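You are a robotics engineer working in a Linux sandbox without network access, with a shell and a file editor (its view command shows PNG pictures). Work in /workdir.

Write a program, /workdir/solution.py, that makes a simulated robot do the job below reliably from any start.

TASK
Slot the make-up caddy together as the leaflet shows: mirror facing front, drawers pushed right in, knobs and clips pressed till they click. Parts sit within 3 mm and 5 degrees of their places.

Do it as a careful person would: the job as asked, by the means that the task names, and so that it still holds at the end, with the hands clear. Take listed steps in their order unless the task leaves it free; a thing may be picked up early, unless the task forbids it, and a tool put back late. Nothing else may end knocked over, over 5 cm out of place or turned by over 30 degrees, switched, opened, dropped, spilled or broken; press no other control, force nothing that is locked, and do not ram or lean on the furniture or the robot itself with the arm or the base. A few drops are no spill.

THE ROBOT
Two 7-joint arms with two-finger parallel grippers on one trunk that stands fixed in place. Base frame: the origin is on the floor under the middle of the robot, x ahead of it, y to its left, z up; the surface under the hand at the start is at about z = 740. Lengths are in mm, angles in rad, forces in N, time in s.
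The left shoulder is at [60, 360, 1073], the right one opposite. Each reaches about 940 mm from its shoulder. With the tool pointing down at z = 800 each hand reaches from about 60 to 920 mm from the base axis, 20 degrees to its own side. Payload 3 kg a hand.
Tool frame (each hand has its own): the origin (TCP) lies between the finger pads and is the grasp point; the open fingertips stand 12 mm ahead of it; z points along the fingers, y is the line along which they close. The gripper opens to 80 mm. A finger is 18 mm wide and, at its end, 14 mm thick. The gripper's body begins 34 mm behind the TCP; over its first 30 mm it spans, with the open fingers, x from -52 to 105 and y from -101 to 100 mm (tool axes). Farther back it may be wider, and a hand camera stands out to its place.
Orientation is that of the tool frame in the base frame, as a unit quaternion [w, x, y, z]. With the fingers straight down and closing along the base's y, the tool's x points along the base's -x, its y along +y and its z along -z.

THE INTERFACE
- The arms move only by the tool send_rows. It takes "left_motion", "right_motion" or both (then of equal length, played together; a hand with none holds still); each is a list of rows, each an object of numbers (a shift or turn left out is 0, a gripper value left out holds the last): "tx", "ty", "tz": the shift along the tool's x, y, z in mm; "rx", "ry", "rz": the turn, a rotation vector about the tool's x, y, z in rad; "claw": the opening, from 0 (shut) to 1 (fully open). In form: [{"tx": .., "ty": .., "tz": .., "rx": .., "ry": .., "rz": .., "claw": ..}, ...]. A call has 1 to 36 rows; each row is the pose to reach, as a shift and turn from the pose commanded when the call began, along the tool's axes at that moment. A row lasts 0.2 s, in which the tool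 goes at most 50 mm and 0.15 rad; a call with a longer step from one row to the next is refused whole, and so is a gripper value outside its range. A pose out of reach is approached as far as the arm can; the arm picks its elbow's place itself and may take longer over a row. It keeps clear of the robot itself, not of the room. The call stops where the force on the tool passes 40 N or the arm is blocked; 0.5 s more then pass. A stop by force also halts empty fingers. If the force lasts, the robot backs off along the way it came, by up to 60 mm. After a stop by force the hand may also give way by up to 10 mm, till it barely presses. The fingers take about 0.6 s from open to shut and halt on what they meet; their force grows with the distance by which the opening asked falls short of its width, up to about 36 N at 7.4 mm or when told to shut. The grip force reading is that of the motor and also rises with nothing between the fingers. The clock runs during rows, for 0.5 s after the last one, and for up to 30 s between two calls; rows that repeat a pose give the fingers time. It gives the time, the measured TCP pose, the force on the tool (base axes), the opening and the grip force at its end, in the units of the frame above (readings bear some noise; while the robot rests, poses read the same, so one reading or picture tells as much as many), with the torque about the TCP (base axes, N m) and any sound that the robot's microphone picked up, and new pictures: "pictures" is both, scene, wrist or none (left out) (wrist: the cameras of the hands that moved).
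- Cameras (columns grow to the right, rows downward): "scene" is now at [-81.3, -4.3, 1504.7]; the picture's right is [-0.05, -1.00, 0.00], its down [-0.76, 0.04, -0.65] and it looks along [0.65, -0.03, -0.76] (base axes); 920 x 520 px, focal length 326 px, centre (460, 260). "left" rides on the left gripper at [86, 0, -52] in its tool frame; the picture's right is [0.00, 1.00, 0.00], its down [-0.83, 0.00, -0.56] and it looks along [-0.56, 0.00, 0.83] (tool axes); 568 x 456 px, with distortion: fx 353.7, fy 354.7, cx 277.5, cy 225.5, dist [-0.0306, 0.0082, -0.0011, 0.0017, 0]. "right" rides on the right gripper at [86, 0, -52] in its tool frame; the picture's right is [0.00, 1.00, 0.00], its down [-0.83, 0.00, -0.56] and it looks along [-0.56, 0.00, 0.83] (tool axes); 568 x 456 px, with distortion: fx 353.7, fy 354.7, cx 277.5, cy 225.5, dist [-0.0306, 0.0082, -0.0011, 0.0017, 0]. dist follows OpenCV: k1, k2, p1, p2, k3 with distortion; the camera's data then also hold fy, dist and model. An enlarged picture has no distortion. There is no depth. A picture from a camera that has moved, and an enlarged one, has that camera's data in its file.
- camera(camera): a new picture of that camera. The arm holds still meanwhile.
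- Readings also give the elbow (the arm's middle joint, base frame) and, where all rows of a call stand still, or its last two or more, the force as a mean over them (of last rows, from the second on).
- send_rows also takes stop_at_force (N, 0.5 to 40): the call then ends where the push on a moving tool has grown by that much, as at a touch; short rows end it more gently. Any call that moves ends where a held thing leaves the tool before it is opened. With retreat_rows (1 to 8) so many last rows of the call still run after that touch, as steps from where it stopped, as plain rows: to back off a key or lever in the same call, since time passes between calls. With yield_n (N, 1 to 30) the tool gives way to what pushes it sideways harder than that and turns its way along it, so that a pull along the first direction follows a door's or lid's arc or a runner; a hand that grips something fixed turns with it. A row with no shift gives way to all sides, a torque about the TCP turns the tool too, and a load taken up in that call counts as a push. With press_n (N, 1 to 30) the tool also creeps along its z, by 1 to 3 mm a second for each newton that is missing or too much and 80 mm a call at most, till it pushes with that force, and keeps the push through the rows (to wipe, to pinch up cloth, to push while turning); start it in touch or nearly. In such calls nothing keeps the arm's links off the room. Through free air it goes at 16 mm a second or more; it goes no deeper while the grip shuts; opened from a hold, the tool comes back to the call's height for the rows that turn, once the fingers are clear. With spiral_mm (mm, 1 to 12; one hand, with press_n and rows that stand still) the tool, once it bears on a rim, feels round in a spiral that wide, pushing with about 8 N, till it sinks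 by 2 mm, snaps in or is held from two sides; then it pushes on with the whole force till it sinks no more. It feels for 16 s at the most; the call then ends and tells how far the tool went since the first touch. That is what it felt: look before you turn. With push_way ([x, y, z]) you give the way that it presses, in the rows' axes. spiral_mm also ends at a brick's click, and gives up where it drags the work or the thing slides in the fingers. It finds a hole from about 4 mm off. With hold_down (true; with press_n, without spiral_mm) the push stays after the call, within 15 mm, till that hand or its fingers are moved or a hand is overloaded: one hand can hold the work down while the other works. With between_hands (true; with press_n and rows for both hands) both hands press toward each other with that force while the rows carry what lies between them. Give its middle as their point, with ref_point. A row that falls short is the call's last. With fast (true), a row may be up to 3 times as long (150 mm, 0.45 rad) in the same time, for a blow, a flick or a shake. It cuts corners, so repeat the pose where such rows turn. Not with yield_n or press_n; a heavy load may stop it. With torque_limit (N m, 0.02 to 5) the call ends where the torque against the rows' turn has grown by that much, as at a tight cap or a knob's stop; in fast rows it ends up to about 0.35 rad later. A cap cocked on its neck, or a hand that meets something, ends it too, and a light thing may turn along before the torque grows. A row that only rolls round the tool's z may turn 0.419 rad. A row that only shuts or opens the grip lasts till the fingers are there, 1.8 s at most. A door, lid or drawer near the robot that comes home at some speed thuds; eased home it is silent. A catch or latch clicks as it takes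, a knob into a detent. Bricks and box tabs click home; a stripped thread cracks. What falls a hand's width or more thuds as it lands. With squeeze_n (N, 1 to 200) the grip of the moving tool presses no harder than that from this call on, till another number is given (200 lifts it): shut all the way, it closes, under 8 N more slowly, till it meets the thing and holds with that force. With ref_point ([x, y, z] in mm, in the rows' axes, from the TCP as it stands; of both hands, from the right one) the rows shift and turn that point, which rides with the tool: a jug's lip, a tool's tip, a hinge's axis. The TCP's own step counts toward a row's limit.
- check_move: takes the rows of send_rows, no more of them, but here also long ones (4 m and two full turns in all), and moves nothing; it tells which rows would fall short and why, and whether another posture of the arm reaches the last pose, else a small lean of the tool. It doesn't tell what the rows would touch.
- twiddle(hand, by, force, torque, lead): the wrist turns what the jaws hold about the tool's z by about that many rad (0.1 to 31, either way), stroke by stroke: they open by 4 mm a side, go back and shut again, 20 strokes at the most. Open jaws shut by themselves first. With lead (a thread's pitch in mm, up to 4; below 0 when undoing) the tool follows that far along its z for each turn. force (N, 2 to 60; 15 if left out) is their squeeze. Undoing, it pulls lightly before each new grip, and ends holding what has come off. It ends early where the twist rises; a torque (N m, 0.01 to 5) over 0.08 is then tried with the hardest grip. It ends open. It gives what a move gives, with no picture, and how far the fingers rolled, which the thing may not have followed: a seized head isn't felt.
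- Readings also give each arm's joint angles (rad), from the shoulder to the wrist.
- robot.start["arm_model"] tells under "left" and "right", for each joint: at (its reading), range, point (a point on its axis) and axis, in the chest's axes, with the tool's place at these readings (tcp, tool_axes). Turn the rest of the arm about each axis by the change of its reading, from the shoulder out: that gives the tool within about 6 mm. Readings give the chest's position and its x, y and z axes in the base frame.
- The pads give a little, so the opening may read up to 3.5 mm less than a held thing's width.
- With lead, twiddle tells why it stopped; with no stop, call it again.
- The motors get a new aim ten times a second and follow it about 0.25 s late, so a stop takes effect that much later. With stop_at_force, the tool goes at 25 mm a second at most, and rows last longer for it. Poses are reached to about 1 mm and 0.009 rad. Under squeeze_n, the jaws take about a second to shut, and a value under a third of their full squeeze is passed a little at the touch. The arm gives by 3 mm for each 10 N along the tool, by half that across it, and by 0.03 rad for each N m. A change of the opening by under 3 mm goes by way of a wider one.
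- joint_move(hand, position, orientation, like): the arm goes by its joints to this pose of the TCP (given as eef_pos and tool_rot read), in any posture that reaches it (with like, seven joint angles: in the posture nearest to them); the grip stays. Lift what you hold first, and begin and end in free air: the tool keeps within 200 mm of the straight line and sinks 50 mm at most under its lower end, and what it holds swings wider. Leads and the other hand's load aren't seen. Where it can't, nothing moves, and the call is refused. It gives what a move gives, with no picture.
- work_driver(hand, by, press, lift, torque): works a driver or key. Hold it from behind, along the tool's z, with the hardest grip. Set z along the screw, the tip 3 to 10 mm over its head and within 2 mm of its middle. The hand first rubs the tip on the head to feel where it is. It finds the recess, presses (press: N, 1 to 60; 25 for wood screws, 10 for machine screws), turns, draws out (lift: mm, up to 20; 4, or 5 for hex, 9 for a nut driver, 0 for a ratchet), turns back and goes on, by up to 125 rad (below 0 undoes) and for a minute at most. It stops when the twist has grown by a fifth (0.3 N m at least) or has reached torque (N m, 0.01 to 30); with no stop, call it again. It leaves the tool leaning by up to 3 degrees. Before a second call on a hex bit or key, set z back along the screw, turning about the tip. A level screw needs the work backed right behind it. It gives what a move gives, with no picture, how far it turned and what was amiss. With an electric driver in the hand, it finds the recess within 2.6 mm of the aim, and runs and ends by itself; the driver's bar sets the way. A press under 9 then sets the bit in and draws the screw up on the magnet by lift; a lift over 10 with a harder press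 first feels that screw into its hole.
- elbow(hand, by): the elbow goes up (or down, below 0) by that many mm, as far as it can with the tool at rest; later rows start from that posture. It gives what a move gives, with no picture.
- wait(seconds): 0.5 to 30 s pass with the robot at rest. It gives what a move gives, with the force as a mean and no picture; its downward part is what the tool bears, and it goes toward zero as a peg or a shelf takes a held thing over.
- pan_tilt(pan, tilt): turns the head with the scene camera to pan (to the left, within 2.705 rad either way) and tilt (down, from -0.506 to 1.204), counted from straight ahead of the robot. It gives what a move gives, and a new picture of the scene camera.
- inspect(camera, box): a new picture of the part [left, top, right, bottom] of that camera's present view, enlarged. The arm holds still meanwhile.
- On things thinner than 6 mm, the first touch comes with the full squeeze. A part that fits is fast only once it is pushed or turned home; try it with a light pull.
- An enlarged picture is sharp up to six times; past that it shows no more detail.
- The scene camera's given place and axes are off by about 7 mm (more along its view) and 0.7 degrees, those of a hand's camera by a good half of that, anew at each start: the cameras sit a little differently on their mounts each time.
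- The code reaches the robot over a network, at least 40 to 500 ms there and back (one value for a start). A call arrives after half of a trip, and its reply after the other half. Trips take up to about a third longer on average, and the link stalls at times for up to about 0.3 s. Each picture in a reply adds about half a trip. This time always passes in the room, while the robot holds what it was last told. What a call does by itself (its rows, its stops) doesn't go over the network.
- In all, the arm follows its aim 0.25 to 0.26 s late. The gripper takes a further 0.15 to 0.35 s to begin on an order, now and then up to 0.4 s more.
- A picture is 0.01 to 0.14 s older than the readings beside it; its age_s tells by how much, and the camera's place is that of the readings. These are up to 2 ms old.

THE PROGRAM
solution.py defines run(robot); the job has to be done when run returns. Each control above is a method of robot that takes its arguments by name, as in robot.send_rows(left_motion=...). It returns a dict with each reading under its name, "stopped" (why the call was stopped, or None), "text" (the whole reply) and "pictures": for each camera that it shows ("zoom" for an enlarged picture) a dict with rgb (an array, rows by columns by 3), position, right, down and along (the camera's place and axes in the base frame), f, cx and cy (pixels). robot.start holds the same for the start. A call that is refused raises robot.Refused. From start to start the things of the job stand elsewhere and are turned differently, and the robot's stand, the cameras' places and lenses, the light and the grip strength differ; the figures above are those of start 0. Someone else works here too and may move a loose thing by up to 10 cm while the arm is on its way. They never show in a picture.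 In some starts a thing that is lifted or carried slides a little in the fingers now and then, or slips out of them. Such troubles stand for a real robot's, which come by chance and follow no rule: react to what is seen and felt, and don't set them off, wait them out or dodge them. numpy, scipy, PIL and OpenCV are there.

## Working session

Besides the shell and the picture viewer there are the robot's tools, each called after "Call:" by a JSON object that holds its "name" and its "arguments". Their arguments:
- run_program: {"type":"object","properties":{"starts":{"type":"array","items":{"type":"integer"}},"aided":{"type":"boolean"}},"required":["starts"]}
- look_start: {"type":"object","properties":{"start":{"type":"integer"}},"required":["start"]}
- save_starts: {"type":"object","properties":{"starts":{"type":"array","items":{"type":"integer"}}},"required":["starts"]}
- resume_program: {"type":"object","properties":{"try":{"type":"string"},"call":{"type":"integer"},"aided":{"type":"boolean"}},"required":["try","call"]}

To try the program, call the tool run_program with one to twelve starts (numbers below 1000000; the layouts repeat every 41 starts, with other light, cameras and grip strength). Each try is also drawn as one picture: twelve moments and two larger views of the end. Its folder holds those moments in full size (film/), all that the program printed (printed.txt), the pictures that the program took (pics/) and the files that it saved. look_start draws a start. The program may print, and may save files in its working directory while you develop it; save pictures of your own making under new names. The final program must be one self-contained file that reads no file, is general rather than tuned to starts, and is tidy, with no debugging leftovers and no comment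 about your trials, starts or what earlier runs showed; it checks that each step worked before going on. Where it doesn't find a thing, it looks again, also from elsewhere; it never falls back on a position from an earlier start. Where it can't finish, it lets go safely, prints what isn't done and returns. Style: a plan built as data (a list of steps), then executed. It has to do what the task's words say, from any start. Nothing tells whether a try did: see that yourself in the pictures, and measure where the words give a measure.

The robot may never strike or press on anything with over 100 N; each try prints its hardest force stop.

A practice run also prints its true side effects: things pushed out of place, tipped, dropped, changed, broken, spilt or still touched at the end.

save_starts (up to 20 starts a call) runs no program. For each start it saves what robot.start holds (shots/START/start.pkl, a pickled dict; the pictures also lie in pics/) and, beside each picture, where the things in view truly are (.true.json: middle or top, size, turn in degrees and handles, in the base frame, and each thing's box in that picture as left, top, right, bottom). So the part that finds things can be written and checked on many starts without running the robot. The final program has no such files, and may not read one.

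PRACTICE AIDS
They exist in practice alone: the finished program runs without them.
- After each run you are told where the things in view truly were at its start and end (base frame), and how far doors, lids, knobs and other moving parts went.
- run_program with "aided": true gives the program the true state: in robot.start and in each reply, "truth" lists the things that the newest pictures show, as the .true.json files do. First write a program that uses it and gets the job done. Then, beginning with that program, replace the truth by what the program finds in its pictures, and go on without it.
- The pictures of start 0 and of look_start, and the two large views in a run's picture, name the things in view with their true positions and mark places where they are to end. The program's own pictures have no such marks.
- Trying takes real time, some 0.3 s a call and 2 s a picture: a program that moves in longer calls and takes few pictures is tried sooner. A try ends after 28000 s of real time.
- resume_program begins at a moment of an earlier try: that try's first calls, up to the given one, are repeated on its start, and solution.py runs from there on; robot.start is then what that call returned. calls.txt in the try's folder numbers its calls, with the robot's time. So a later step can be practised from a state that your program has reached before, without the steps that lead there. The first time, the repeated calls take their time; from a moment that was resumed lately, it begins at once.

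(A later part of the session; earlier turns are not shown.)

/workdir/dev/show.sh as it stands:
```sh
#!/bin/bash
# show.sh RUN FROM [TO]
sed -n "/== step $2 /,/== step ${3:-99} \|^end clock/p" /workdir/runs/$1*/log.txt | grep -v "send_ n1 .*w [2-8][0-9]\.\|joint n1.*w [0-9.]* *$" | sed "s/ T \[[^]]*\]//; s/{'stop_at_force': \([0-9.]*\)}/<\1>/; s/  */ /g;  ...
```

```bash
cd /workdir; W=190 dev/show.sh 027_start14 16 17 | head -120
```

```text
== step 16 lower drawer calls 596 clock 1163 real 1584
 grasp 0.1s -inf right lower drawer None
 > make_room lower drawer
 grasp 0.1s -inf right lower drawer None
 grasp 0.0s -inf right upper drawer None
 > set_aside lower drawer lower drawer
 grasp 0.1s -3.1 right lower drawer [-43.25 -27. 33. ] z [ 0. 0.62 -0.79] x [0. 0.79 0.62] turn 0 lean 0
 grasp 0.0s -0.7 right lower drawer [-43.25 0. 31. ] z [-0. -0.34 -0.94] x [-0. -0.94 0.34] turn 0 lean 0
#597 1165.7 r n3 [ -0.1 -0.2 -26.1] -> [ 487. -113.7 945.7] F [-0.1 -0.4 0. ] w 79.9 
#600 1173.4 r n7 [-37.1 0.2 102.1] -> [ 510.8 -399.5 837.1] F [-0.9 -0.5 0.1] w 79.9 
 f130 0.1s | lower drawer [-0.39 -0.42 0.13 0.03 0.09 -0.19] sup 0.84 n 455
#603 1176.5 r n1 [0 0 0] 0.19375 -> [ 510.8 -399.5 837.1] F [0. 0.7 0.5] w 16.0 
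#604 1178.2 r n5 [ 0.1 -0.5 47.9] -> [ 495.2 -394.2 792.3] F [-0.3 -0.6 -0.1] w 16.0 
#605 1180.3 r n7 [ 0. -0. 22.] <6> -> [ 487.6 -393.4 770.6] F [-0.8 0.3 -0.4] w 16.0 
#606 1181.4 r n1 [0 0 0] 0.0 -> [ 487.6 -393.5 770.6] F [0.2 0.5 0.7] w 3.7 
#607 1183.7 r n8 [ 9.6 -0. -26.3] <12> -> [ 488.3 -393.5 799.4] F [-0.5 0.3 -0.3] w 3.7 
#608 1185.9 r n7 [ 34.7 -0.5 -95.2] -> [ 487.5 -393.7 899.3] F [-0.7 -0.4 -1.9] w 3.7 
#610 1189.4 r n6 [-30.3 0.2 84.1] -> [ 602. -338.5 809.7] F [-0.1 0.2 -0.2] w 3.7 
#611 1190.7 r n3 [-8.5 0. 23.5] -> [ 601.3 -338.2 784.7] F [-0.2 0.5 -0.6] w 3.7 
#612 1193.2 r n9 [-5.1 0. 14.1] <4> -> [ 601.8 -339.2 770.8] F [ 0. -1. -0.7] w 3.7 
#613 1194.5 r n1 [0 0 0] 0.19375 -> [ 601.9 -339.2 770.8] F [ 0. -0.4 0.5] w 15.7 
#614 1196.4 r n6 [ -0. 0. -25.] -> [ 609.1 -340.9 794. ] F [-0.6 0.4 0.3] w 15.7 
#615 1197.9 r n4 [ -0. -0. -45.] -> [ 623.3 -345.9 835.9] F [ 0. 0.1 -0.3] w 15.7 
 f131 3.4s seek lower drawer views 3 r 55 q 0.85 [ 590.6 -381.24 739.65 -0. 0.03 -105.82]
 mark lower drawer 0.04 [ 590.6 -381.24 739.65 0.02 0. 74.18]
 < set_aside 49s True
 grasp 0.1s -4.6 right lower drawer [-43.25 -27. 33. ] z [ 0. 0.5 -0.87] x [0. 0.87 0.5 ] turn 0 lean 0
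 grasp 0.0s -inf right upper drawer None
 < make_room 49s right
 grasp 0.1s -4.6 right lower drawer [-43.25 -27. 33. ] z [ 0. 0.5 -0.87] x [0. 0.87 0.5 ] turn 0 lean 0
 f132 0.3s | lower drawer [ 0.49 0.22 0.02 -0.33 -0.08 -0.01] sup 0.97 n 423
#630 1224.6 r n1 [0 0 0] 0.19375 -> [ 543.1 -322.8 833.1] F [-0.6 0.6 0.5] w 15.6 
#631 1226.5 r n6 [ 0.1 -0.5 48.4] -> [ 567.1 -328.5 791.2] F [-0.2 0. 0.1] w 15.6 
#632 1228.6 r n7 [-0. 0. 22.] <6> -> [ 576.8 -332. 771.8] F [ 0.5 -0.3 -0.9] w 15.6 
#633 1230.3 r n1 [0 0 0] 0.0 -> [ 576.8 -332. 771.8] F [0.4 0.3 0.3] w 3.9 
#634 1232.9 r n9 [ 14.1 0.1 -24.2] <12> -> [ 577.4 -332. 801.3] F [0.6 0.7 0.3] w 3.9 
#635 1235.6 r n9 [ 73.1 0.6 -124.8] -> [ 577.7 -332.1 945. ] F [-0.2 0.4 0.2] w 3.9 
#639 1245.4 r n8 [-65.6 -0.1 113.5] -> [ 443.9 -224. 813.3] F [ 0.9 -0.4 -0.5] w 3.3 
#642 1251.3 l n3 [11.1 -0.1 29.1] -> [ 616.6 -109.2 914.6] F [-0.6 0.3 0.5] w 80.1 
 f133 0.1s track base [-0.28 0.37 0.21 0.05 0.17 -0.04] sup 0.84
 f134 0.0s track lower drawer [ 0.02 -0.24 -0.86 0.48 -0. -0.03] sup 0.85
 sight: mates off [-0.1 0.37 0.01] in hand [ 0.3 -0.36 -1.18 0.52 -0.17 -0.02]
#645 1254.0 r n9 [-4.1 -0.3 31.4] <6> -> [ 443.2 -220.4 808.4] F [-0.4 0.8 1.3] w 3.9 STOP stopped in row 4 (right hand): force 
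 f135 0.2s track base [ 0.14 -0. 0.1 0.02 0.09 -0.02] sup 0.86
 f136 0.0s track lower drawer [-0.15 -0.12 -0.16 -0.27 0.01 -0.28] sup 0.83
 sight: mates off [-0.17 0.29 0.08] in hand [-0.03 -0.2 -0.99 -0.38 -0.29 -0.39]
#648 1257.5 r n8 [-3.6 -0. 25. ] -> [ 444.1 -211. 786. ] F [ 0.8 -0.7 -0.7] w 3.7 
#649 1258.6 r n2 [-0.3 -0.4 0.5] -> [ 443.1 -211.9 786. ] F [-0.5 -0.7 -0.1] w 3.7 
#650 1259.7 r n2 [0.1 0.1 0.7] -> [ 443. -210.8 784.7] F [-0.7 -0.4 -0.9] w 3.7 
#651 1260.8 r n2 [-0. 0.1 -0.2] -> [ 444.2 -211.3 785.5] F [-0.1 -0.3 -0.8] w 3.7 
#652 1268.7 r n36 [60.4 -0.2 35.3] <8> -> [ 443.5 -141.1 785.2] F [ 0.3 -0.7 0.3] w 3.7 
#653 1269.8 r n2 [ 1.7 -0. 1. ] <8> -> [ 443.5 -139.2 784.3] F [-0.1 -1.3 0. ] w 3.7 
#654 1270.9 r n1 [0 0 0] 0.19375 -> [ 443.4 -138.1 784.4] F [0.3 0.3 0.5] w 15.7 
#655 1272.8 r n6 [ -0. 0. -25.] -> [ 443.9 -152.2 807.2] F [ 0.2 -0.3 -0.4] w 15.7 
#656 1274.3 r n4 [ -0. 0. -45.] -> [ 444.3 -173.9 844. ] F [ 0.1 0.6 -1.1] w 15.7 
 f137 1.2s track base [ 0.79 -0.14 0.57 0.03 -0.08 -0.08] sup 0.22
TROUBLE the caddy is not where it was
 > regroup
#661 1281.8 l n8 [ -0.6 -0.2 -30.6] <8> -> [ 652. -109.9 1038.1] F [-0.3 -0.3 -0.8] w 80.1 
#662 1283.9 r n7 [ -0.3 0.5 -28.5] <8> -> [ 444.8 -188.9 870. ] F [ 0. -0.2 -0.5] w 80.0 
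#668 1296.2 r n5 [ 0.1 -0.4 -75. ] -> [ 338.4 -391.6 1214.9] F [-0.1 -0.9 -0.6] w 80.0 
#671 1303.4 r n15 [ -2.1 1.5 260.3] -> [395.8 -92.9 953.8] F [-0.5 -0.8 0.3] w 80.0 
 f138 0.9s track base [-0.58 -0.2 0.17 0.03 0.01 -0.19] sup 0.22
 f139 1.9s seek base views 1 r 200 q 0.81 [488.96 -2.9 751.9 0.18 0.16 -0.16]
#675 1310.8 r n5 [ 0.6 -0.4 -75. ] -> [ 339.9 -391.3 1214.5] F [ 0.1 -0.1 -0.5] w 80.0 
#678 1318.8 r n11 [-63.8 1.5 180.6] -> [ 460.7 17.7 1023.5] F [ 0.4 -0.1 0.1] w 80.0 
 f140 9.5s seek base views 3 r 91 q 0.41 [488.5 -2.31 750.98 0.03 0.06 -0.15]
#692 1351.2 r n12 [ 2.1 -1.4 -218.9] -> [ 379. -60.8 1215. ] F [ 0.2 -0.7 0. ] w 80.0 
 posture r dev 0.53 wall 60 from [ 0.82 0.02 0.08 1.94 -0.12 1.26 1.24] want [ 1.07 0.42 -0.02 1.78 -0.25 1.1 2.24] got [ 1.54 0.48 -0.55 1.78 0.01 1.07 2.08]
 f141 5.8s seek base views 3 r 91 q 0.50 [489.12 -2.18 751.44 -0.01 -0.02 -0.22]
 < regroup
== step 16 lower drawer calls 695 clock 1356 real 1807
#696 1363.9 r n8 [ -33.8 -0.4 -123. ] -> [ 398.8 162.8 1080.9] F [-0.1 0.4 -0.2] w 80.0 
 posture r dev 0.24 wall 60 from [ 1.54 0.48 -0.55 1.78 0.01 1.07 2.08] want [ 1.73 0.41 -0.8 1.62 0.05 1.35 2. ] got [ 1.54 0.36 -0.56 1.61 -0.05 1.35 2.07]
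#699 1372.7 r n10 [ 46.4 0.6 166.9] -> [ 465.4 -157.2 907.7] F [0. 0.3 0.2] w 80.0 
 f142 1.6s track base [-0.21 0.48 -0.07 0.03 0.03 0.01] sup 0.76
 f143 0.4s track lower drawer [-0.03 -0.21 0.46 0.41 1.03 0.26] sup 0.32
 PLACED lower drawer [ -0.24 -41.97 0.91 0.52 0.88 0.22] [inf inf]
TROUBLE the lower drawer does not sit right
 > regroup
#705 1384.3 l n7 [ -0.3 -0.3 -29.6] <8> -> [ 644.8 -102.2 1037.4] F [ 0. -0.9 -0.8] w 80.1 
#706 1386.6 r n8 [ 0.6 0.3 -31.3] <8> -> [ 464.2 -166.2 936.9] F [ 0.5 0.3 -0.3] w 80.0 
#710 1395.3 r n6 [-26. -0.2 -94.7] -> [ 464.6 -165.5 1035.4] F [ 0.9 -0.7 0. ] w 80.0 
#712 1399.8 r n5 [ 0.6 -0.2 -75. ] -> [ 339.4 -391.1 1215.6] F [0. 0.4 0.7] w 80.0 
#715 1407.3 r n15 [ -2.1 1.5 260.9] -> [398.3 -29.8 954.2] F [0.5 0.1 0.6] w 80.0 
 f144 0.1s track base [-0.12 -0.4 -0.28 0.08 -0. 0.02] sup 0.85
 f145 0.9s seek lower drawer views 1 r 200 q 0.86 [ 485.43 -118.94 739.52 0.22 0.08 0.52]
 f146 3.7s seek lower drawer views 3 r 55 q 0.84 [ 483.82 -118.13 739.59 -0.01 0.07 0.42]
 mark lower drawer 0.43 [ 483.82 -118.13 739.59 -0.01 0.07 0.42]
 < regroup
== step 16 lower drawer calls 726 clock 1423 real 1861
 grasp 0.1s -0.5 right lower drawer [ 43.25 -27. 33. ] z [ 0. 0.5 -0.87] x [0. 0.87 0.5 ] turn 0 lean 0
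 > make_room lower drawer
 grasp 0.1s -0.5 right lower drawer [ 43.25 -27. 33. ] z [ 0. 0.5 -0.87] x [0. 0.87 0.5 ] turn 0 lean 0
 < make_room 0s right
 grasp 0.1s -0.5 right lower drawer [ 43.25 -27. 33. ] z [ 0. 0.5 -0.87] x [0. 0.87 0.5 ] turn 0 lean 0
 f147 0.1s | lower drawer [-0.31 0.26 -0.1 0.15 -0.01 0.02] sup 0.98 n 475
#731 1436.4 r n1 [0 0 0] 0.19375 -> [ 528. -180. 833.4] F [ 0.4 -0.2 -1.1] w 16.0 
#732 1438.3 r n6 [ 0.1 -0.3 48.3] -> [ 526.7 -154.5 791.8] F [-0.3 0.7 -0.2] w 16.0 
#733 1440.4 r n7 [-0. 0. 22.] <6> -> [ 527.8 -144.3 772.1] F [0.5 0.1 0. ] w 16.0 
#734 1441.7 r n1 [0 0 0] 0.0 -> [ 527.8 -144.4 772.2] F [0. 0.3 0.9] w 3.5 
#735 1444.2 r n9 [ 14.1 -0. -24.2] <12> -> [ 526.1 -144. 800.7] F [-0.8 0.7 -0.6] w 3.8 
#736 1447.0 r n9 [ 73.1 -1. -124.8] -> [ 525.5 -144.6 945.9] F [-1.2 0.1 -0.2] w 3.8 
#738 1450.3 r n8 [-65.5 0.1 113.7] -> [ 530.1 -160.6 814.3] F [ 0.1 -0.8 0.3] w 3.8 
 f148 0.1s track base [-1. -0.6 -0.32 0.05 0.11 0.07] sup 0.84
 f149 0.1s track lower drawer [-0.62 -0.17 -0.8 -0.05 0.05 -0.11] sup 0.84
 sight: mates off [-0.43 -0.04 -0.2 ] in hand [-0.98 -0.28 -0.62 0.02 0.13 -0.08]
#744 1460.1 r n9 [-4.5 -0.7 30.8] <6> -> [ 530.4 -148.7 785.3] F [-1.2 -0.4 0.2] w 3.8 
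 f150 0.1s track base [-0.14 0.77 -0.05 0.04 0.11 -0.03] sup 0.86
 f151 0.1s track lower drawer [ 0.91 -0.27 -0.15 0.03 0.06 -0.09] sup 0.82
 sight: mates off [-0.36 -0.29 -0.28] in hand [-0.22 -0.33 -0.51 0.08 0.14 -0.08]
#747 1462.4 r n2 [-0.2 -0.1 0. ] -> [ 530.4 -148.7 785.4] F [-0.2 -0.4 -0.8] w 3.8 
#748 1463.5 r n2 [0. 0.1 0.4] -> [ 530.4 -148.7 785.4] F [-0.9 -0.4 0.3] w 3.8 
#749 1464.6 r n2 [0. 0.1 0.4] -> [ 530.3 -148.6 784.3] F [ 0.2 0.8 -0.4] w 3.8 
#750 1465.7 r n2 [ 0.2 0.2 -0.1] -> [ 531.1 -148.2 784.6] F [ 0. -0.3 -0.8] w 3.8 
#751 1473.6 r n36 [60.7 -0.1 34.8] <8> -> [531.7 -78.2 785.3] F [ 0.1 0.3 -0.5] w 3.8 
#752 1474.7 r n2 [ 1.7 -0. 1. ] <8> -> [531.8 -76.1 785.1] F [-0.4 1.5 -0.4] w 3.8 
#753 1476.3 r n1 [0 0 0] 0.19375 -> [531.9 -76.1 785.1] F [-0.8 -1.1 -0.3] w 15.6 
#754 1478.2 r n6 [ 0. 0. -25.] -> [531.4 -88.5 805.4] F [0.6 0.1 0. ] w 15.6 
#755 1479.7 r n4 [ 0. 0. -45.] -> [ 530.2 -110.3 844.5] F [-0.1 -0.6 0.7] w 15.6 
```

```bash
cd /workdir; grep -n -B14 -A14 "posture r dev 1.83" runs/027_start16/log.txt | cut -c1-260; ls runs/027_start16
```

```text
1155-#940 1818.1 r joint n1 [0 0 0]   -> [439.7 157.  954.8] F [-0.1 -0.7  1. ] T [-0.01  0.   -0.03] w 80.2  
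1156-  f187 2.3s seek left clip views 3 r 160 q 0.38 [436.87 -33.74 911.46 -34.91 -76.72 -94.04]
1157-#942 1824.2 r joint n1 [0 0 0]   -> [ 431.6  109.1 1005.8] F [0.3 0.4 0.1] T [ 0.03  0.04 -0.03] w 80.2  
1158-#943 1828.0 r joint n1 [0 0 0]   -> [ 414.3   56.5 1044.4] F [-0.2  0.1  0. ] T [-0.01 -0.04 -0.03] w 80.2  
1159-#944 1831.2 r joint n1 [0 0 0]   -> [ 391.9   -0.5 1068.5] F [ 0.1 -0.2  0.4] T [ 0.03 -0.01  0.  ] w 80.2  
1160-#946 1834.3 r joint n1 [0 0 0]   -> [ 423.2   -6.6 1069.1] F [ 0.1 -0.7  0.5] T [0.03 0.   0.  ] w 80.2  
1161-#947 1837.0 r joint n1 [0 0 0]   -> [ 456.   -17.2 1069.5] F [-0.3  0.4  0.2] T [0.01 0.02 0.01] w 80.2  
1162-#948 1839.6 r joint n1 [0 0 0]   -> [ 487.6  -30.1 1068.1] F [ 0.6 -0.2 -0.9] T [ 0.    0.   -0.01] w 80.2  
1163-#950 1842.5 r joint n1 [0 0 0]   -> [ 447.5  -49.3 1070.9] F [ 0.1  0.1 -0.7] T [-0.02  0.04  0.02] w 80.2  
1164-#951 1844.9 r joint n1 [0 0 0]   -> [ 408.2  -71.8 1068.4] F [-0.3  0.1 -0.7] T [0.01 0.02 0.01] w 80.2  
1165-  f188 7.2s seek left clip views 3 r 27 q 0.34 [437.08 -30.63 905.69  -1.16  -0.06 -90.07]
1166-#953 1850.3 r joint n1 [0 0 0]   -> [ 434.9  -82.1 1067.2] F [-0.1 -0.3 -1. ] T [-0.02  0.   -0.01] w 80.2  
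1167-#955 1854.0 r joint n1 [0 0 0]   -> [ 440.   -30.6 1069.2] F [-0.3  1.4 -0.5] T [ 0.01 -0.02  0.  ] w 80.2  
1168-#956 1857.7 r joint n1 [0 0 0]   -> [ 439.3   21.5 1066.6] F [ 0.2 -0.7  0.4] T [ 0.01 -0.02  0.01] w 80.2  
1169:   posture r dev 1.83 wall 60 from [ 0.64 -0.13  0.07  2.23  0.02  1.04  0.7 ] want [ 0.79 -0.02 -0.    2.11  0.01  1.06  2.35] got [-1.04 -1.28  1.26  2.    1.18  1.72  1.59]
1170-#958 1860.9 r joint n1 [0 0 0]   -> [ 367.    12.1 1292.4] F [-0.2 -0.4 -0.3] T [0.01 0.01 0.01] w 80.2  
1171-#959 1863.8 r joint n1 [0 0 0]   -> [ 455.1  -49.3 1274.1] F [0.5 0.2 0.2] T [-0.03  0.03 -0.03] w 80.2  
1172-#960 1866.6 r joint n1 [0 0 0]   -> [ 530.3  -32.2 1046.4] F [0.2 0.3 0.1] T [ 0.    0.02 -0.01] w 80.2  
1173-  f189 2.8s seek left clip views 3 r 27 q 0.54 [437.42 -30.44 904.6   -0.07  -0.21  89.91]
1174-  mark left clip 0.08 [437.39 -30.46 917.1  127.33 127.14   0.3 ]
1175-  mark left clip 0.09 [437.39 -30.46 917.1  127.33 127.14   0.3 ]
1176-  mark left clip 0.06 [437.39 -30.46 917.1  127.33 127.14   0.3 ]
1177-  < regroup
1178-== step 22 left clip calls 961 clock 1867 real 2302
1179-  > make_room left clip
1180-  grasp 0.1s -0.4 right left clip [ 0.  0. 16.] z [ 0.  0. -1.] x [-0. -1. -0.] turn 180 lean 0
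1181-  grasp 0.1s -0.3 left left clip [ 0.  0. 16.] z [ 0.  0. -1.] x [-0. -1. -0.] turn 0 lean 0
1182-  < make_room 0s left
1183-  grasp 0.1s -0.3 left left clip [ 0.  0. 16.] z [ 0.  0. -1.] x [-0. -1. -0.] turn 0 lean 0
calls.txt
f001.jpg
f001.pkl
f002.jpg
f002.pkl
f003.jpg
f003.pkl
f004.jpg
f004.pkl
f005.jpg
f005.pkl
f006.jpg
f006.pkl
f007.jpg
f007.pkl
f008.jpg
f008.pkl
f009.jpg
f009.pkl
f010.jpg
f010.pkl
f011.jpg
f011.pkl
f012.jpg
f012.pkl
f013.jpg
f013.pkl
f014.jpg
f014.pkl
f015.jpg
f015.pkl
f016.jpg
f016.pkl
f017.jpg
f017.pkl
f018.jpg
f018.pkl
f019.jpg
f019.pkl
f020.jpg
f020.pkl
f021.jpg
f021.pkl
f022.jpg
f022.pkl
f023.jpg
f023.pkl
f024.jpg
f024.pkl
f025.jpg
f025.pkl
f026.jpg
f026.pkl
f027.jpg
f027.pkl
f028.jpg
f028.pkl
f029.jpg
f029.pkl
f030.jpg
f030.pkl
f031.jpg
f031.pkl
f032.jpg
f032.pkl
f033.jpg
f033.pkl
f034.jpg
f034.pkl
f035.jpg
f035.pkl
f036.jpg
f036.pkl
f037.jpg
f037.pkl
f038.jpg
f038.pkl
f039.jpg
f039.pkl
f040.jpg
f040.pkl
f041.jpg
f041.pkl
f042.jpg
f042.pkl
f043.jpg
f043.pkl
f044.jpg
f044.pkl
f045.jpg
f045.pkl
f046.jpg
f046.pkl
f047.jpg
f047.pkl
f048.jpg
f048.pkl
f049.jpg
f049.pkl
f050.jpg
f050.pkl
f051.jpg
f051.pkl
f052.jpg
f052.pkl
f053.jpg
f053.pkl
f054.jpg
f054.pkl
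f055.jpg
f055.pkl
f056.jpg
f056.pkl
f057.jpg
f057.pkl
f058.jpg
f058.pkl
f059.jpg
f059.pkl
f060.jpg
f060.pkl
f061.jpg
f061.pkl
f062.jpg
f062.pkl
f063.jpg
f063.pkl
f064.jpg
f064.pkl
f065.jpg
f065.pkl
f066.jpg
f066.pkl
f067.jpg
f067.pkl
f068.jpg
f068.pkl
f069.jpg
f069.pkl
f070.jpg
f070.pkl
f071.jpg
f071.pkl
f072.jpg
f072.pkl
f073.jpg
f073.pkl
f074.jpg
f074.pkl
f075.jpg
f075.pkl
f076.jpg
f076.pkl
f077.jpg
f077.pkl
f078.jpg
f078.pkl
f079.jpg
f079.pkl
f080.jpg
f080.pkl
f081.jpg
f081.pkl
f082.jpg
f082.pkl
f083.jpg
f083.pkl
f084.jpg
f084.pkl
f085.jpg
f085.pkl
f086.jpg
f086.pkl
f087.jpg
f087.pkl
f088.jpg
f088.pkl
f089.jpg
f089.pkl
f090.jpg
f090.pkl
f091.jpg
f091.pkl
f092.jpg
f092.pkl
f093.jpg
f093.pkl
f094.jpg
f094.pkl
f095.jpg
f095.pkl
f096.jpg
f096.pkl
f097.jpg
f097.pkl
f098.jpg
f098.pkl
f099.jpg
f099.pkl
f100.jpg
f100.pkl
f101.jpg
f101.pkl
f102.jpg
f102.pkl
f103.jpg
f103.pkl
f104.jpg
f104.pkl
f105.jpg
f105.pkl
f106.jpg
f106.pkl
f107.jpg
f107.pkl
f108.jpg
f108.pkl
f109.jpg
f109.pkl
f110.jpg
f110.pkl
f111.jpg
f111.pkl
f112.jpg
f112.pkl
f113.jpg
f113.pkl
f114.jpg
f114.pkl
f115.jpg
f115.pkl
f116.jpg
f116.pkl
f117.jpg
f117.pkl
f118.jpg
f118.pkl
f119.jpg
f119.pkl
f120.jpg
f120.pkl
f121.jpg
f121.pkl
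f122.jpg
f122.pkl
f123.jpg
f123.pkl
f124.jpg
f124.pkl
f125.jpg
f125.pkl
f126.jpg
f126.pkl
f127.jpg
f127.pkl
f128.jpg
f128.pkl
f129.jpg
f129.pkl
f130.jpg
f130.pkl
f131.jpg
f131.pkl
f132.jpg
f132.pkl
f133.jpg
f133.pkl
f134.jpg
f134.pkl
f135.jpg
f135.pkl
f136.jpg
f136.pkl
f137.jpg
f137.pkl
f138.jpg
f138.pkl
f139.jpg
f139.pkl
f140.jpg
f140.pkl
f141.jpg
f141.pkl
f142.jpg
f142.pkl
f143.jpg
f143.pkl
f144.jpg
f144.pkl
f145.jpg
f145.pkl
f146.jpg
f146.pkl
f147.jpg
f147.pkl
f148.jpg
f148.pkl
f149.jpg
f149.pkl
f150.jpg
f150.pkl
f151.jpg
f151.pkl
f152.jpg
f152.pkl
f153.jpg
f153.pkl
f154.jpg
f154.pkl
f155.jpg
f155.pkl
f156.jpg
f156.pkl
f157.jpg
f157.pkl
f158.jpg
f158.pkl
f159.jpg
f159.pkl
f160.jpg
f160.pkl
f161.jpg
f161.pkl
f162.jpg
f162.pkl
f163.jpg
f163.pkl
f164.jpg
f164.pkl
f165.jpg
f165.pkl
f166.jpg
f166.pkl
f167.jpg
f167.pkl
f168.jpg
f168.pkl
f169.jpg
f169.pkl
f170.jpg
f170.pkl
f171.jpg
f171.pkl
f172.jpg
f172.pkl
f173.jpg
f173.pkl
f174.jpg
f174.pkl
f175.jpg
f175.pkl
f176.jpg
f176.pkl
f177.jpg
f177.pkl
f178.jpg
f178.pkl
f179.jpg
f179.pkl
f180.jpg
f180.pkl
f181.jpg
f181.pkl
f182.jpg
f182.pkl
f183.jpg
f183.pkl
f184.jpg
f184.pkl
f185.jpg
f185.pkl
f186.jpg
f186.pkl
f187.jpg
f187.pkl
f188.jpg
f188.pkl
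f189.jpg
f189.pkl
f190.jpg
f190.pkl
f191.jpg
f191.pkl
f192.jpg
f192.pkl
f193.jpg
f193.pkl
f194.jpg
f194.pkl
f195.jpg
f195.pkl
f196.jpg
f196.pkl
f197.jpg
f197.pkl
f198.jpg
f198.pkl
f199.jpg
f199.pkl
f200.jpg
f200.pkl
f201.jpg
f201.pkl
f202.jpg
f202.pkl
f203.jpg
f203.pkl
f204.jpg
f204.pkl
f205.jpg
f205.pkl
f206.jpg
f206.pkl
f207.jpg
f207.pkl
f208.jpg
f208.pkl
f209.jpg
f209.pkl
f210.jpg
f210.pkl
f211.jpg
f211.pkl
f212.jpg
f212.pkl
f213.jpg
f213.pkl
f214.jpg
f214.pkl
f215.jpg
f215.pkl
f216.jpg
f216.pkl
f217.jpg
f217.pkl
f218.jpg
f218.pkl
f219.jpg
f219.pkl
f220.jpg
f220.pkl
f221.jpg
f221.pkl
f222.jpg
f222.pkl
f223.jpg
f223.pkl
film
film.png
log.txt
pics
printed.txt
solution.py
state01.pkl
state02.pkl
state03.pkl
state04.pkl
state05.pkl
state06.pkl
state07.pkl
state08.pkl
state09.pkl
state10.pkl
state11.pkl
state12.pkl
state13.pkl
state14.pkl
state15.pkl
state16.pkl
state17.pkl
state18.pkl
state19.pkl
state20.pkl
state21.pkl
state22.pkl
state23.pkl
state24.pkl
```

```bash
cd /workdir; cat src/10_frames.py src/20_shapes.py
```

```text
"""Slots the make-up caddy together with two arms.

Every part has a small solid model. The models are fitted to the edges in the
camera pictures, and the same models tell which grasps, views and paths are free.
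Lengths are in mm, forces in N, and angles in degrees unless they are joint angles.
The caddy's frame has x to the right as seen from its front, y to its rear and
z = 0 on top of its base.
"""
import copy
import itertools
from contextlib import contextmanager
from dataclasses import dataclass, replace
from functools import lru_cache, reduce

import cv2
import numpy as np
from scipy.optimize import least_squares
from scipy.spatial.transform import Rotation


class Trouble(Exception):
    """A step did not go as planned."""


class Refusal(Trouble):
    """The robot would not make a move."""


class NoWay(Trouble):
    """No free way to a place is known."""


class Lasting(Trouble):
    """A trouble that another attempt is unlikely to mend."""


# ---------------------------------------------------------------------- frames

def frame(x=0., y=0., z=0., rx=0., ry=0., rz=0.):
    """A 4x4 pose, turned about the fixed x, y and z axes in that order."""
    pose = np.eye(4)
    pose[:3, :3] = Rotation.from_euler('xyz', [rx, ry, rz], degrees=True).as_matrix()
    pose[:3, 3] = x, y, z
    return pose


def unit(v):
    v = np.asarray(v, float)
    return v / np.maximum(np.linalg.norm(v, axis=-1, keepdims=True), 1e-12)


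def aim(origin, z_axis, y_axis):
    """The pose at origin with the given z axis, and its y axis nearest to the given one."""
    z = unit(z_axis)
    x = unit(np.cross(y_axis, z))
    pose = np.eye(4)
    pose[:3] = np.column_stack([x, np.cross(z, x), z, origin])
    return pose


def inv(pose):
    return np.linalg.inv(pose)


def place(pose, points):
    """Points of a frame (or of each of several frames) in the frame's parent."""
    points = np.asarray(points, float)
    placed = pose[..., :3, :3].reshape(-1, 3) @ points.reshape(-1, 3).T + pose[..., :3, 3].reshape(-1, 1)
    return np.moveaxis(placed.reshape(*pose.shape[:-2], 3, *points.shape[:-1]), pose.ndim - 2, -1)


def twist(step):
    """The pose (or poses) for a shift and a rotation vector in degrees."""
    step = np.asarray(step, float)
    pose = np.broadcast_to(np.eye(4), step.shape[:-1] + (4, 4)).copy()
    pose[..., :3, :3] = Rotation.from_rotvec(step[..., 3:], degrees=True).as_matrix()
    pose[..., :3, 3] = step[..., :3]
    return pose


def untwist(pose):
    turn = Rotation.from_matrix(pose[..., :3, :3]).as_rotvec(degrees=True)
    return np.concatenate([pose[..., :3, 3], turn], axis=-1)


def gap(a, b):
    """Distance and angle between two poses."""
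    step = untwist(inv(a) @ b)
    return np.linalg.norm(step[:3]), np.linalg.norm(step[3:])


def between(a, b, mm, degrees=10.):
    """Poses on the straight way from a (left out) to b, in steps of at most that size."""
    length, angle = gap(a, b)
    count = int(max(1, np.ceil(length / mm), np.ceil(angle / degrees)))
    return a @ twist(np.arange(1, count + 1)[:, None] / count * untwist(inv(a) @ b))


def shifted(pose, by):
    """The pose moved along its parent's axes."""
    return frame(*by) @ pose


def raised(pose, by):
    return shifted(pose, (0, 0, by))


def heading(pose):
    return np.degrees(np.arctan2(pose[1, 0], pose[0, 0]))


def levelled(pose, z):
    return frame(*pose[:2, 3], z, rz=heading(pose))


def backed(tool, by):
    """The tool's pose drawn back along its fingers."""
    return tool @ frame(z=-by)


def padded(points, margin):
    return np.vstack([points + margin * step for step in np.r_[np.eye(3), -np.eye(3)]])


# ---------------------------------------------------------------------- solids

def rectangle(x0, x1, y0, y1, cut=0.):
    """The corners of a rectangle, anticlockwise; cut takes that much off each corner."""
    if not cut:
        return [(x0, y0), (x1, y0), (x1, y1), (x0, y1)]
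    return [(x0, y0 + cut), (x0 + cut, y0), (x1 - cut, y0), (x1, y0 + cut),
            (x1, y1 - cut), (x1 - cut, y1), (x0 + cut, y1), (x0, y1 - cut)]


def rounded(x0, x1, y0, y1, radius):
    corners = [(x1 - radius, y1 - radius), (x0 + radius, y1 - radius),
               (x0 + radius, y0 + radius), (x1 - radius, y0 + radius)]
    return [(x + radius * np.cos(a), y + radius * np.sin(a)) for k, (x, y) in enumerate(corners)
            for a in np.radians(90 * k + np.linspace(0, 90, 5))]


def spaced(a, b, step):
    """Points spread evenly between a and b, half a step off both."""
    count = max(1, int(round(np.linalg.norm(np.subtract(b, a)) / step)))
    return np.add(a, (np.arange(count)[:, None] + .5) / count * np.subtract(b, a))


def thinned(items, most):
    return items[np.linspace(0, len(items) - 1, min(most, len(items))).astype(int)]


class Outline:
    """A polygon (anticlockwise) with holes, and a map of the distance to it."""
    CELL = .25

    def __init__(self, outer, holes=()):
        self.loops = [np.array(outer, float)] + [np.array(hole, float)[::-1] for hole in holes]
        self.low, self.high = self.loops[0].min(0), self.loops[0].max(0)
        self.map = None
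        self.plain = not holes and len(outer) == 4 and all(
            (np.isin(corner, [self.low, self.high])).all() for corner in self.loops[0])
        if not self.plain:
            columns, rows = np.ceil((self.high - self.low + 20) / self.CELL).astype(int)
            inside = np.zeros((rows, columns), np.uint8)
            cv2.fillPoly(inside, [np.int32((loop - self.low + 10) / self.CELL * 16) for loop in self.loops],
                         1, shift=4)
            within = cv2.distanceTransform(inside, cv2.DIST_L2, 5)
            without = cv2.distanceTransform(1 - inside, cv2.DIST_L2, 5)
            self.map = (without - within + inside) * self.CELL

    def distance(self, xy):
        if self.plain:
            return box_distance(*np.moveaxis(np.maximum(self.low - xy, xy - self.high), -1, 0))
        near = np.clip(xy, self.low - 9, self.high + 9)
        cell = ((near - self.low + 10) / self.CELL + .5).astype(int)
        value, beyond = self.map[cell[..., 1], cell[..., 0]], box_distance(*np.moveaxis(abs(xy - near), -1, 0))
        return np.where(beyond > 0, np.sqrt(value ** 2 + beyond ** 2 + 18 * beyond), value)

    def sides(self):
        """Each side's two ends, its outward normal and that of the side before it."""
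        for loop in self.loops:
            ends = np.roll(loop, -1, 0)
            normals = unit((ends - loop)[:, ::-1] * [1, -1])
            yield from zip(loop, ends, normals, np.roll(normals, 1, 0))


def box_distance(a, b):
    """Signed distance to a box, from how far a point lies outside it along two axes."""
    return np.sqrt(np.maximum(a, 0) ** 2 + np.maximum(b, 0) ** 2) + np.minimum(np.maximum(a, b), 0)


def edge(a, b, one, other, hollow=False):
    """Samples of an edge: place, direction, the two faces' normals, is it sharp, is it hollow."""
    rest = np.r_[unit(np.subtract(b, a)), one, other, np.dot(one, other) < .8 or one is other, hollow]
    return [np.r_[point, rest] for point in spaced(a, b, 2.5)]


class Prism:
    """An outline drawn out along the z axis of the given pose."""

    def __init__(self, outer, z0, z1, holes=(), pose=np.eye(4)):
        self.outline, self.z0, self.z1 = Outline(outer, holes), z0, z1
        self.pose, self.back = pose, inv(pose)
        self.low, self.high = np.r_[self.outline.low, z0], np.r_[self.outline.high, z1]

    def distance(self, local):
        along = np.maximum(self.z0 - local[..., 2], local[..., 2] - self.z1)
        return box_distance(self.outline.distance(local[..., :2]), along)

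    def edges(self):
        rows = []
        for a, b, normal, before in self.outline.sides():
            for z, face in ((self.z0, (0, 0, -1)), (self.z1, (0, 0, 1))):
                rows += edge((*a, z), (*b, z), (*normal, 0), face)
            hollow = before[0] * normal[1] < before[1] * normal[0]
            rows += edge((*a, self.z0), (*a, self.z1), (*normal, 0), (*before, 0), hollow)
        return rows

    def skin(self, step):
        rim = np.vstack([np.vstack([a, spaced(a, b, step)]) for a, b, _, _ in self.outline.sides()])
        grid = np.stack(np.meshgrid(*[spaced([a], [b], step)[:, 0] for a, b in
                                      zip(self.outline.low, self.outline.high)]), -1).reshape(-1, 2)
        grid = grid[self.outline.distance(grid) < 0]
        levels = np.linspace(self.z0, self.z1, int(np.ceil((self.z1 - self.z0) / step)) + 1)
        layers = [(rim, z) for z in levels] + [(grid, self.z0), (grid, self.z1)]
        return np.vstack([np.c_[xy, np.full(len(xy), z)] for xy, z in layers])


class Turned:
    """A profile of (radius, z), from the bottom up, spun about the z axis."""
    pose = back = np.eye(4)

    def __init__(self, profile):
        self.profile = np.array(profile, float)
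        self.outline = Outline(np.vstack([self.profile, self.profile[::-1] * [-1, 1]]))
        (radius, z1), z0 = self.outline.high, self.outline.low[1]
        self.low, self.high = np.array([-radius, -radius, z0]), np.array([radius, radius, z1])

    def distance(self, local):
        return self.outline.distance(np.stack([np.hypot(local[..., 0], local[..., 1]), local[..., 2]], -1))

    def edges(self):
        def spun(rz, angle):
            return np.array([rz[0] * np.cos(angle), rz[0] * np.sin(angle), rz[1]])
        rows, half = [], np.pi / 20
        for a, b, normal, before in list(self.outline.sides())[:len(self.profile)]:
            hollow = before[0] * normal[1] < before[1] * normal[0]
            for angle in np.arange(20) * 2 * half:
                rows += edge(spun(a / [np.cos(half), 1], angle - half), spun(a / [np.cos(half), 1], angle + half),
                             spun(normal, angle), spun(before, angle), hollow)
                if b[0] > 0 and abs(normal[0]) > .3:
                    rows += edge(spun(a, angle), spun(b, angle), spun(normal, angle - half), spun(normal, angle + half))
        return rows

    def skin(self, step):
        rz = np.vstack([self.profile] + [spaced(a, b, step) for a, b in zip(self.profile, self.profile[1:])])
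        return np.vstack([np.c_[rz[:, :1] * [np.cos(a), np.sin(a)], rz[:, 1]] for a in np.arange(12) * np.pi / 6])


class Balls:
    pose = back = np.eye(4)

    def __init__(self, centres, radii):
        self.centres, self.radii = centres, radii
        self.low, self.high = (centres - radii[:, None]).min(0), (centres + radii[:, None]).max(0)

    def distance(self, local):
        x, y, z = np.moveaxis(local, -1, 0).copy()
        return reduce(np.minimum, (np.sqrt((x - a) ** 2 + (y - b) ** 2 + (z - c) ** 2) - radius
                                   for (a, b, c), radius in zip(self.centres, self.radii)))


UPRIGHT = frame(rx=90)      # lays an outline into the x-z plane; its z is then the part's -y


def block(x0, x1, y0, y1, z0, z1):
    return Prism(rectangle(x0, x1, y0, y1), z0, z1)


def board(outline, thickness=5.):
    return Prism(outline, -thickness / 2, thickness / 2, pose=UPRIGHT)


def marking(loop, z, pose=np.eye(4)):
    """The edges (anticlockwise) of something drawn on, or cut into, a face that looks along the pose's z."""
    face = pose[:3, 2]
    corners = place(pose, [(*xy, z) for xy in loop])
    return np.array([row for a, b in zip(corners, np.roll(corners, -1, 0)) for row in edge(a, b, face, face)])


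def flush(edges, solids):
    """Which of the edges don't show, since one of the solids carries one of their faces on."""
    def filled(one, other):
        points = edges[:, :3] + .6 * (one * edges[:, 6:9] + other * edges[:, 9:12])
        return np.any([np.zeros(len(edges))] + [solid.distance(place(solid.back, points)) < 0 for solid in solids], 0)
    return (filled(1, -1) | filled(-1, 1)) & ~filled(1, 1)


class Shape:
    """The solids that make up one rigid thing. rests are the poses in which it lies over a spot on the table.
    flip is the axis about which half a turn changes nothing but the place of its mark, if it has one."""

    def __init__(self, colour, solids, rests=(), mark=None, flip=None, step=4.):
        self.colour, self.solids, self.rests, self.mark = colour, solids, rests, mark
        corners = np.vstack([place(s.pose, list(itertools.product(*zip(s.low, s.high)))) for s in solids])
        self.low, self.high = corners.min(0), corners.max(0)
        self.middle, self.size = (self.low + self.high) / 2, np.linalg.norm(self.high - self.low)
        self.flip = frame(*self.middle, **{'r' + flip: 180}) @ frame(*-self.middle) if flip else np.eye(4)
        self.edges, self.skin = np.zeros((0, 14)), None
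        if step:
            self.skin = np.vstack([place(s.pose, s.skin(step)) for s in solids])
        if colour:
            tables = [] if mark is None else [mark]
            for solid in solids:
                table = np.array(solid.edges())
                table[:, :12] = (table[:, :12].reshape(-1, 4, 3) @ solid.pose[:3, :3].T).reshape(-1, 12)
                table[:, :3] += solid.pose[:3, 3]
                tables.append(table[~flush(table, [other for other in solids if other is not solid])])
            self.edges = np.vstack(tables)

    def standing(self, attitude):
        """The pose, turned as that one is, in which the shape stands on the level z = 0 over the origin."""
        turned = frame(*-place(attitude, self.middle)) @ attitude
        return raised(turned, -place(turned, self.skin)[:, 2].min())

    def nearness(self, points, within):
        """The distance from each point to the shape, capped at within."""
        result = np.full(len(points), float(within))
        near = np.flatnonzero(((points > self.low - within) & (points < self.high + within)).all(1))
        for solid in self.solids if len(near) else ():
            result[near] = np.minimum(result[near], solid.distance(place(solid.back, points[near])))
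        return result

    def screening(self, points, eye):
        """How far before each point an eye at that place meets the shape; 0 where it sees the point."""
        result = np.zeros(len(points))
        for solid in self.solids:
            start = place(solid.back, points)
            way = unit(place(solid.back, eye) - start) + 1e-9
            a, b = (solid.low - start) / way, (solid.high - start) / way
            enter = np.maximum(np.minimum(a, b).max(1), 0)
            leave = np.minimum(np.maximum(a, b).min(1), np.linalg.norm(place(solid.back, eye) - start, axis=1))
            crossing = np.flatnonzero(leave > enter + .3)
            for cross in (crossing[k:k + 1000] for k in range(0, len(crossing), 1000)):
                along = enter[cross, None] + (leave - enter)[cross, None] * np.linspace(.02, .98, 24)
                depth = solid.distance(start[cross, None] + along[..., None] * way[cross, None])
                result[cross] = np.maximum(result[cross], (along * (depth < -.2)).max(1))
        return result


class Body:
    """A shape somewhere in the room, by itself or riding on a parent."""

    def __init__(self, name, shape, pose=None, parent=None):
        self.name, self.shape, self.parent, self.local = name, shape, parent, pose
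        self.last_seen, self.clicked, self.seated = None, False, False

    @property
    def pose(self):
        return self.local if self.parent is None else self.parent.pose @ self.local

    @pose.setter
    def pose(self, pose):
        self.local = pose if self.parent is None else inv(self.parent.pose) @ pose

    @property
    def known(self):
        return self.local is not None and getattr(self.parent, 'known', True)

    @property
    def middle(self):
        return place(self.pose, self.shape.middle)

    @property
    def points(self):
        return place(self.pose, thinned(self.shape.skin, 400))

    def ride_on(self, parent):
        pose, self.parent = self.pose, parent
        self.pose = pose

    def lose(self):
        if self.known:
            self.last_seen = self.pose
        self.parent = self.local = None


def room_for(points, poses, obstacles, within):
    """How near the points, carried to each of the poses, come to the obstacles, up to within."""
    reach = np.linalg.norm(points, axis=1).max() + within
    result = np.full(len(poses), float(within))
    for body in obstacles:
        local = inv(body.pose) @ poses
        near = np.flatnonzero(body.shape.nearness(local[:, :3, 3], reach) < reach)
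        if len(near):
            found = body.shape.nearness(place(local[near], points).reshape(-1, 3), within)
            result[near] = np.minimum(result[near], found.reshape(len(near), -1).min(1))
    return result


# ---------------------------------------------------------------------- the kit

def tab(x0, x1):
    return [(x0, 0), (x0, -5), (x0 + 1.5, -7.5), (x1 - 1.5, -7.5), (x1, -5), (x1, 0)]


def notch(x, mouth, end, half=2.9):
    """A notch with a flared mouth, as met on the way anticlockwise round a board."""
    s = 1 if end < mouth else -1
    side = [(half + 2, mouth), (half, mouth - 4 * s), (half, end)]
    return [(x + s * dx, z) for dx, z in side] + [(x - s * dx, z) for dx, z in side[::-1]]


FLAT = [frame(z=2.5, rx=90), frame(z=2.5, rx=-90)]      # how a board lies


def post_wall(rail_side):
    outline = [(-58, 0), *tab(-36, 24), (58, 0), (58, 87), (56, 89), *notch(47, 89, 42), (33.6, 89),
               (29.8, 125), (29.8, 159), (28.3, 160.5), *notch(20, 160.5, 138), (11.3, 160.5), (9.8, 159),
               (9.8, 125), (6, 89), (-24, 89), (-24, 93.5), (-25.5, 95.8), (-42.5, 95.8), (-44, 93.5),
               (-44, 89), (-56, 89), (-58, 87)]
    rail = block(-50, 42, *sorted([2.5 * rail_side, 7.5 * rail_side]), 38.8, 43.8)
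    return Shape('white', [board(outline), rail], FLAT)


def pocket_board(top_line, notch_top):
    return Shape('pink', [board([(-36, 0), *tab(-26, 14), *notch(26, 0, notch_top), (36, 0), *top_line])], FLAT)


def arch(half, shoulder, top):
    return [(half * np.cos(a), shoulder + (top - shoulder) * np.sin(a)) for a in np.linspace(0, np.pi, 17)]


ARROW = [(10, -15), (-10, -15), (-10, -33), (-25, -33), (0, -55), (25, -33), (10, -33)]
BASE = Shape('white', [block(-126, 126, -64, 64, -12, 0)], [frame(z=12)], marking(ARROW, 0), 'z')
RIGHT_POST_WALL, LEFT_POST_WALL = post_wall(1), post_wall(-1)
SIDE_WALL = Shape('white', [board([
    (-58, 0), *tab(-36, 24), (58, 0), (58, 80), (55, 84), *notch(47, 84, 41.5), (35, 84), (25, 80.5),
    (4.9, 67), *notch(0, 66, 31.5)[1:-1], (-4.9, 64), (-20, 58),
    (-41.1, 48), *notch(-46, 46, 21.5)[1:-1], (-50.9, 45), (-55, 45), (-58, 42)])], FLAT)
BACK_BOARD = Shape('pink', [board([
    (-123.5, 0), *[p for x in (-113.5, -48.5, 48.5, 113.5) for p in notch(x, 0, 42.5)],
    (123.5, 0), (123.5, 81), (120.5, 84), (-120.5, 84), (-123.5, 81)])], FLAT)
DIVIDER = pocket_board([(36, 61), (33, 64), (-36, 64)], 32.4)
POCKET_FRONT = pocket_board([(36, 41), (33, 44), (9.5, 44), (1, 37), (-13.5, 37), (-21.5, 44), (-36, 44)], 22.4)
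SHELF = Shape('pink', [Prism(rectangle(-45.5, 45.5, -47.5, 47.5), 0, 5,
                             [rounded(8, 33, -22, 22, 3), rounded(-33, -8, -22, 22, 3)])],
              [frame(z=16), frame()], flip='y')
WINDOW_BOARD = Shape('white', [Prism(
    [(-60, -50.75), (60, -50.75), (60, 11), (45.5, 11), (45.5, 50.75), (-45.5, 50.75), (-45.5, 11), (-60, 11)], 0, 5,
    [rounded(-27, 27, -29, 31, 3), rectangle(45.7, 51.3, -37.3, -16.7), rectangle(-51.3, -45.7, -37.3, -16.7)])],
    [frame(z=16), frame()], flip='y')
DRAWER = Shape('purple', [Prism(rectangle(-45, 45, -50, 50), 0, 37, [rectangle(-41.5, 41.5, -45, 46.5)]),
                          block(-41.5, 41.5, -45, 46.5, 0, 3)],
               [frame(), frame(z=37, rx=180), frame(z=45, ry=90), frame(z=50, rx=90)], marking(rectangle(-3, 3, 15.5, 21.5), 50, UPRIGHT), 'z')
MIRROR = Shape('purple', [board([
    (-42.3, 7), (-35.3, 0), (35.3, 0), (42.3, 7), (42.3, 26), (56, 26), (56, 38), (42.3, 38),
    *arch(42.3, 46, 74), (-42.3, 38), (-56, 38), (-56, 26), (-42.3, 26)])],
    FLAT, marking([(-36, 16.5), (36, 16.5), *arch(36, 45, 67)], 3, UPRIGHT), 'z')
KNOB_ON_ITS_SIDE = frame(z=6.5, ry=88)
KNOB = Shape('brass', [Turned([(1.3, -6), (2.2, -4.5), (2.2, 0), (6, 0), (6, 1), (3, 1.2), (3, 6.5), (7, 9),
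                               (7, 14.5), (5.5, 16)])], [frame(z=22), frame(z=16, rx=180), KNOB_ON_ITS_SIDE], step=2)
CLIP = Shape('brass', [block(-12.5, 12.5, -5, 5, 0, 12.5)], [frame(), frame(z=5, rx=90)],
             marking(rectangle(-10.3, 10.3, -2.8, 2.8), 0, frame(rx=180)), 'x', step=2)
CUP_MOUTH = rounded(-21.7, 21.7, -16.7, 16.7, 4)
CUP = Shape('teal', [Prism(rounded(-24, 24, -19, 19, 6), 1.5, 99.5), Prism(rounded(-21, 21, -16, 16, 3), 0, 1.5)],
            [frame(), frame(z=19, rx=90), frame(z=24, ry=90)], marking(CUP_MOUTH, 99.5), 'x')
CUP_BERTH = Shape(None, [block(-36, 36, -31, 31, 0, 112)], step=0)      # the cup tips easily


def rack(length, width):
    return Shape('brown', [block(-length / 2, length / 2, -width / 2, width / 2, 0, 22)], step=8)


STAND = Shape('brown', [block(-54, 54, -123, 123, 0, 3)], step=8)

# The racks are screwed down together. Their frame lies on the table under the back board,
# with x away from the robot. Each rack is listed with the parts that stand in it.
RACKS = [
    ('wall rack', rack(134, 160), frame(-215, 250), [
        ('right post wall', RIGHT_POST_WALL, frame(0, -63, 13.5)), ('left post wall', LEFT_POST_WALL, frame(0, -21, 13.5)),
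        ('right side wall', SIDE_WALL, frame(0, 21, 13.5)), ('left side wall', SIDE_WALL, frame(0, 63, 13.5))]),
    ('pocket rack', rack(126, 194), frame(-47, 267), [
        ('right pocket front', POCKET_FRONT, frame(-45, -48, 13.5, rz=-90)),
        ('left pocket front', POCKET_FRONT, frame(-45, 48, 13.5, rz=90)),
        ('right divider', DIVIDER, frame(0, -48, 13.5, rz=-90)), ('left divider', DIVIDER, frame(0, 48, 13.5, rz=90)),
        ('mirror', MIRROR, frame(44, 0, 6, rz=-90))]),
    ('back rack', rack(80, 270), frame(-22, 0), [('back board', BACK_BOARD, frame(22, 0, 6, rz=-90))]),
    ('stand', STAND, frame(-67, -284), [])]

# What the hands keep away from, in the racks' frame.
SURROUNDINGS = [
    ('table', block(-580, 400, -490, 1500, -60, 0)),
    ('room wall', block(-900, 600, -700, -478, -700, 1200)),
    ('leaflet', Prism([(24, 0), (400, 0), (400, 260), (173, 260)], -1200, 260, pose=UPRIGHT)),
    ('other things', block(-330, 400, 545, 1500, 0, 90))]
WORK_AREA = (-575, 20), (-485, 520)
```

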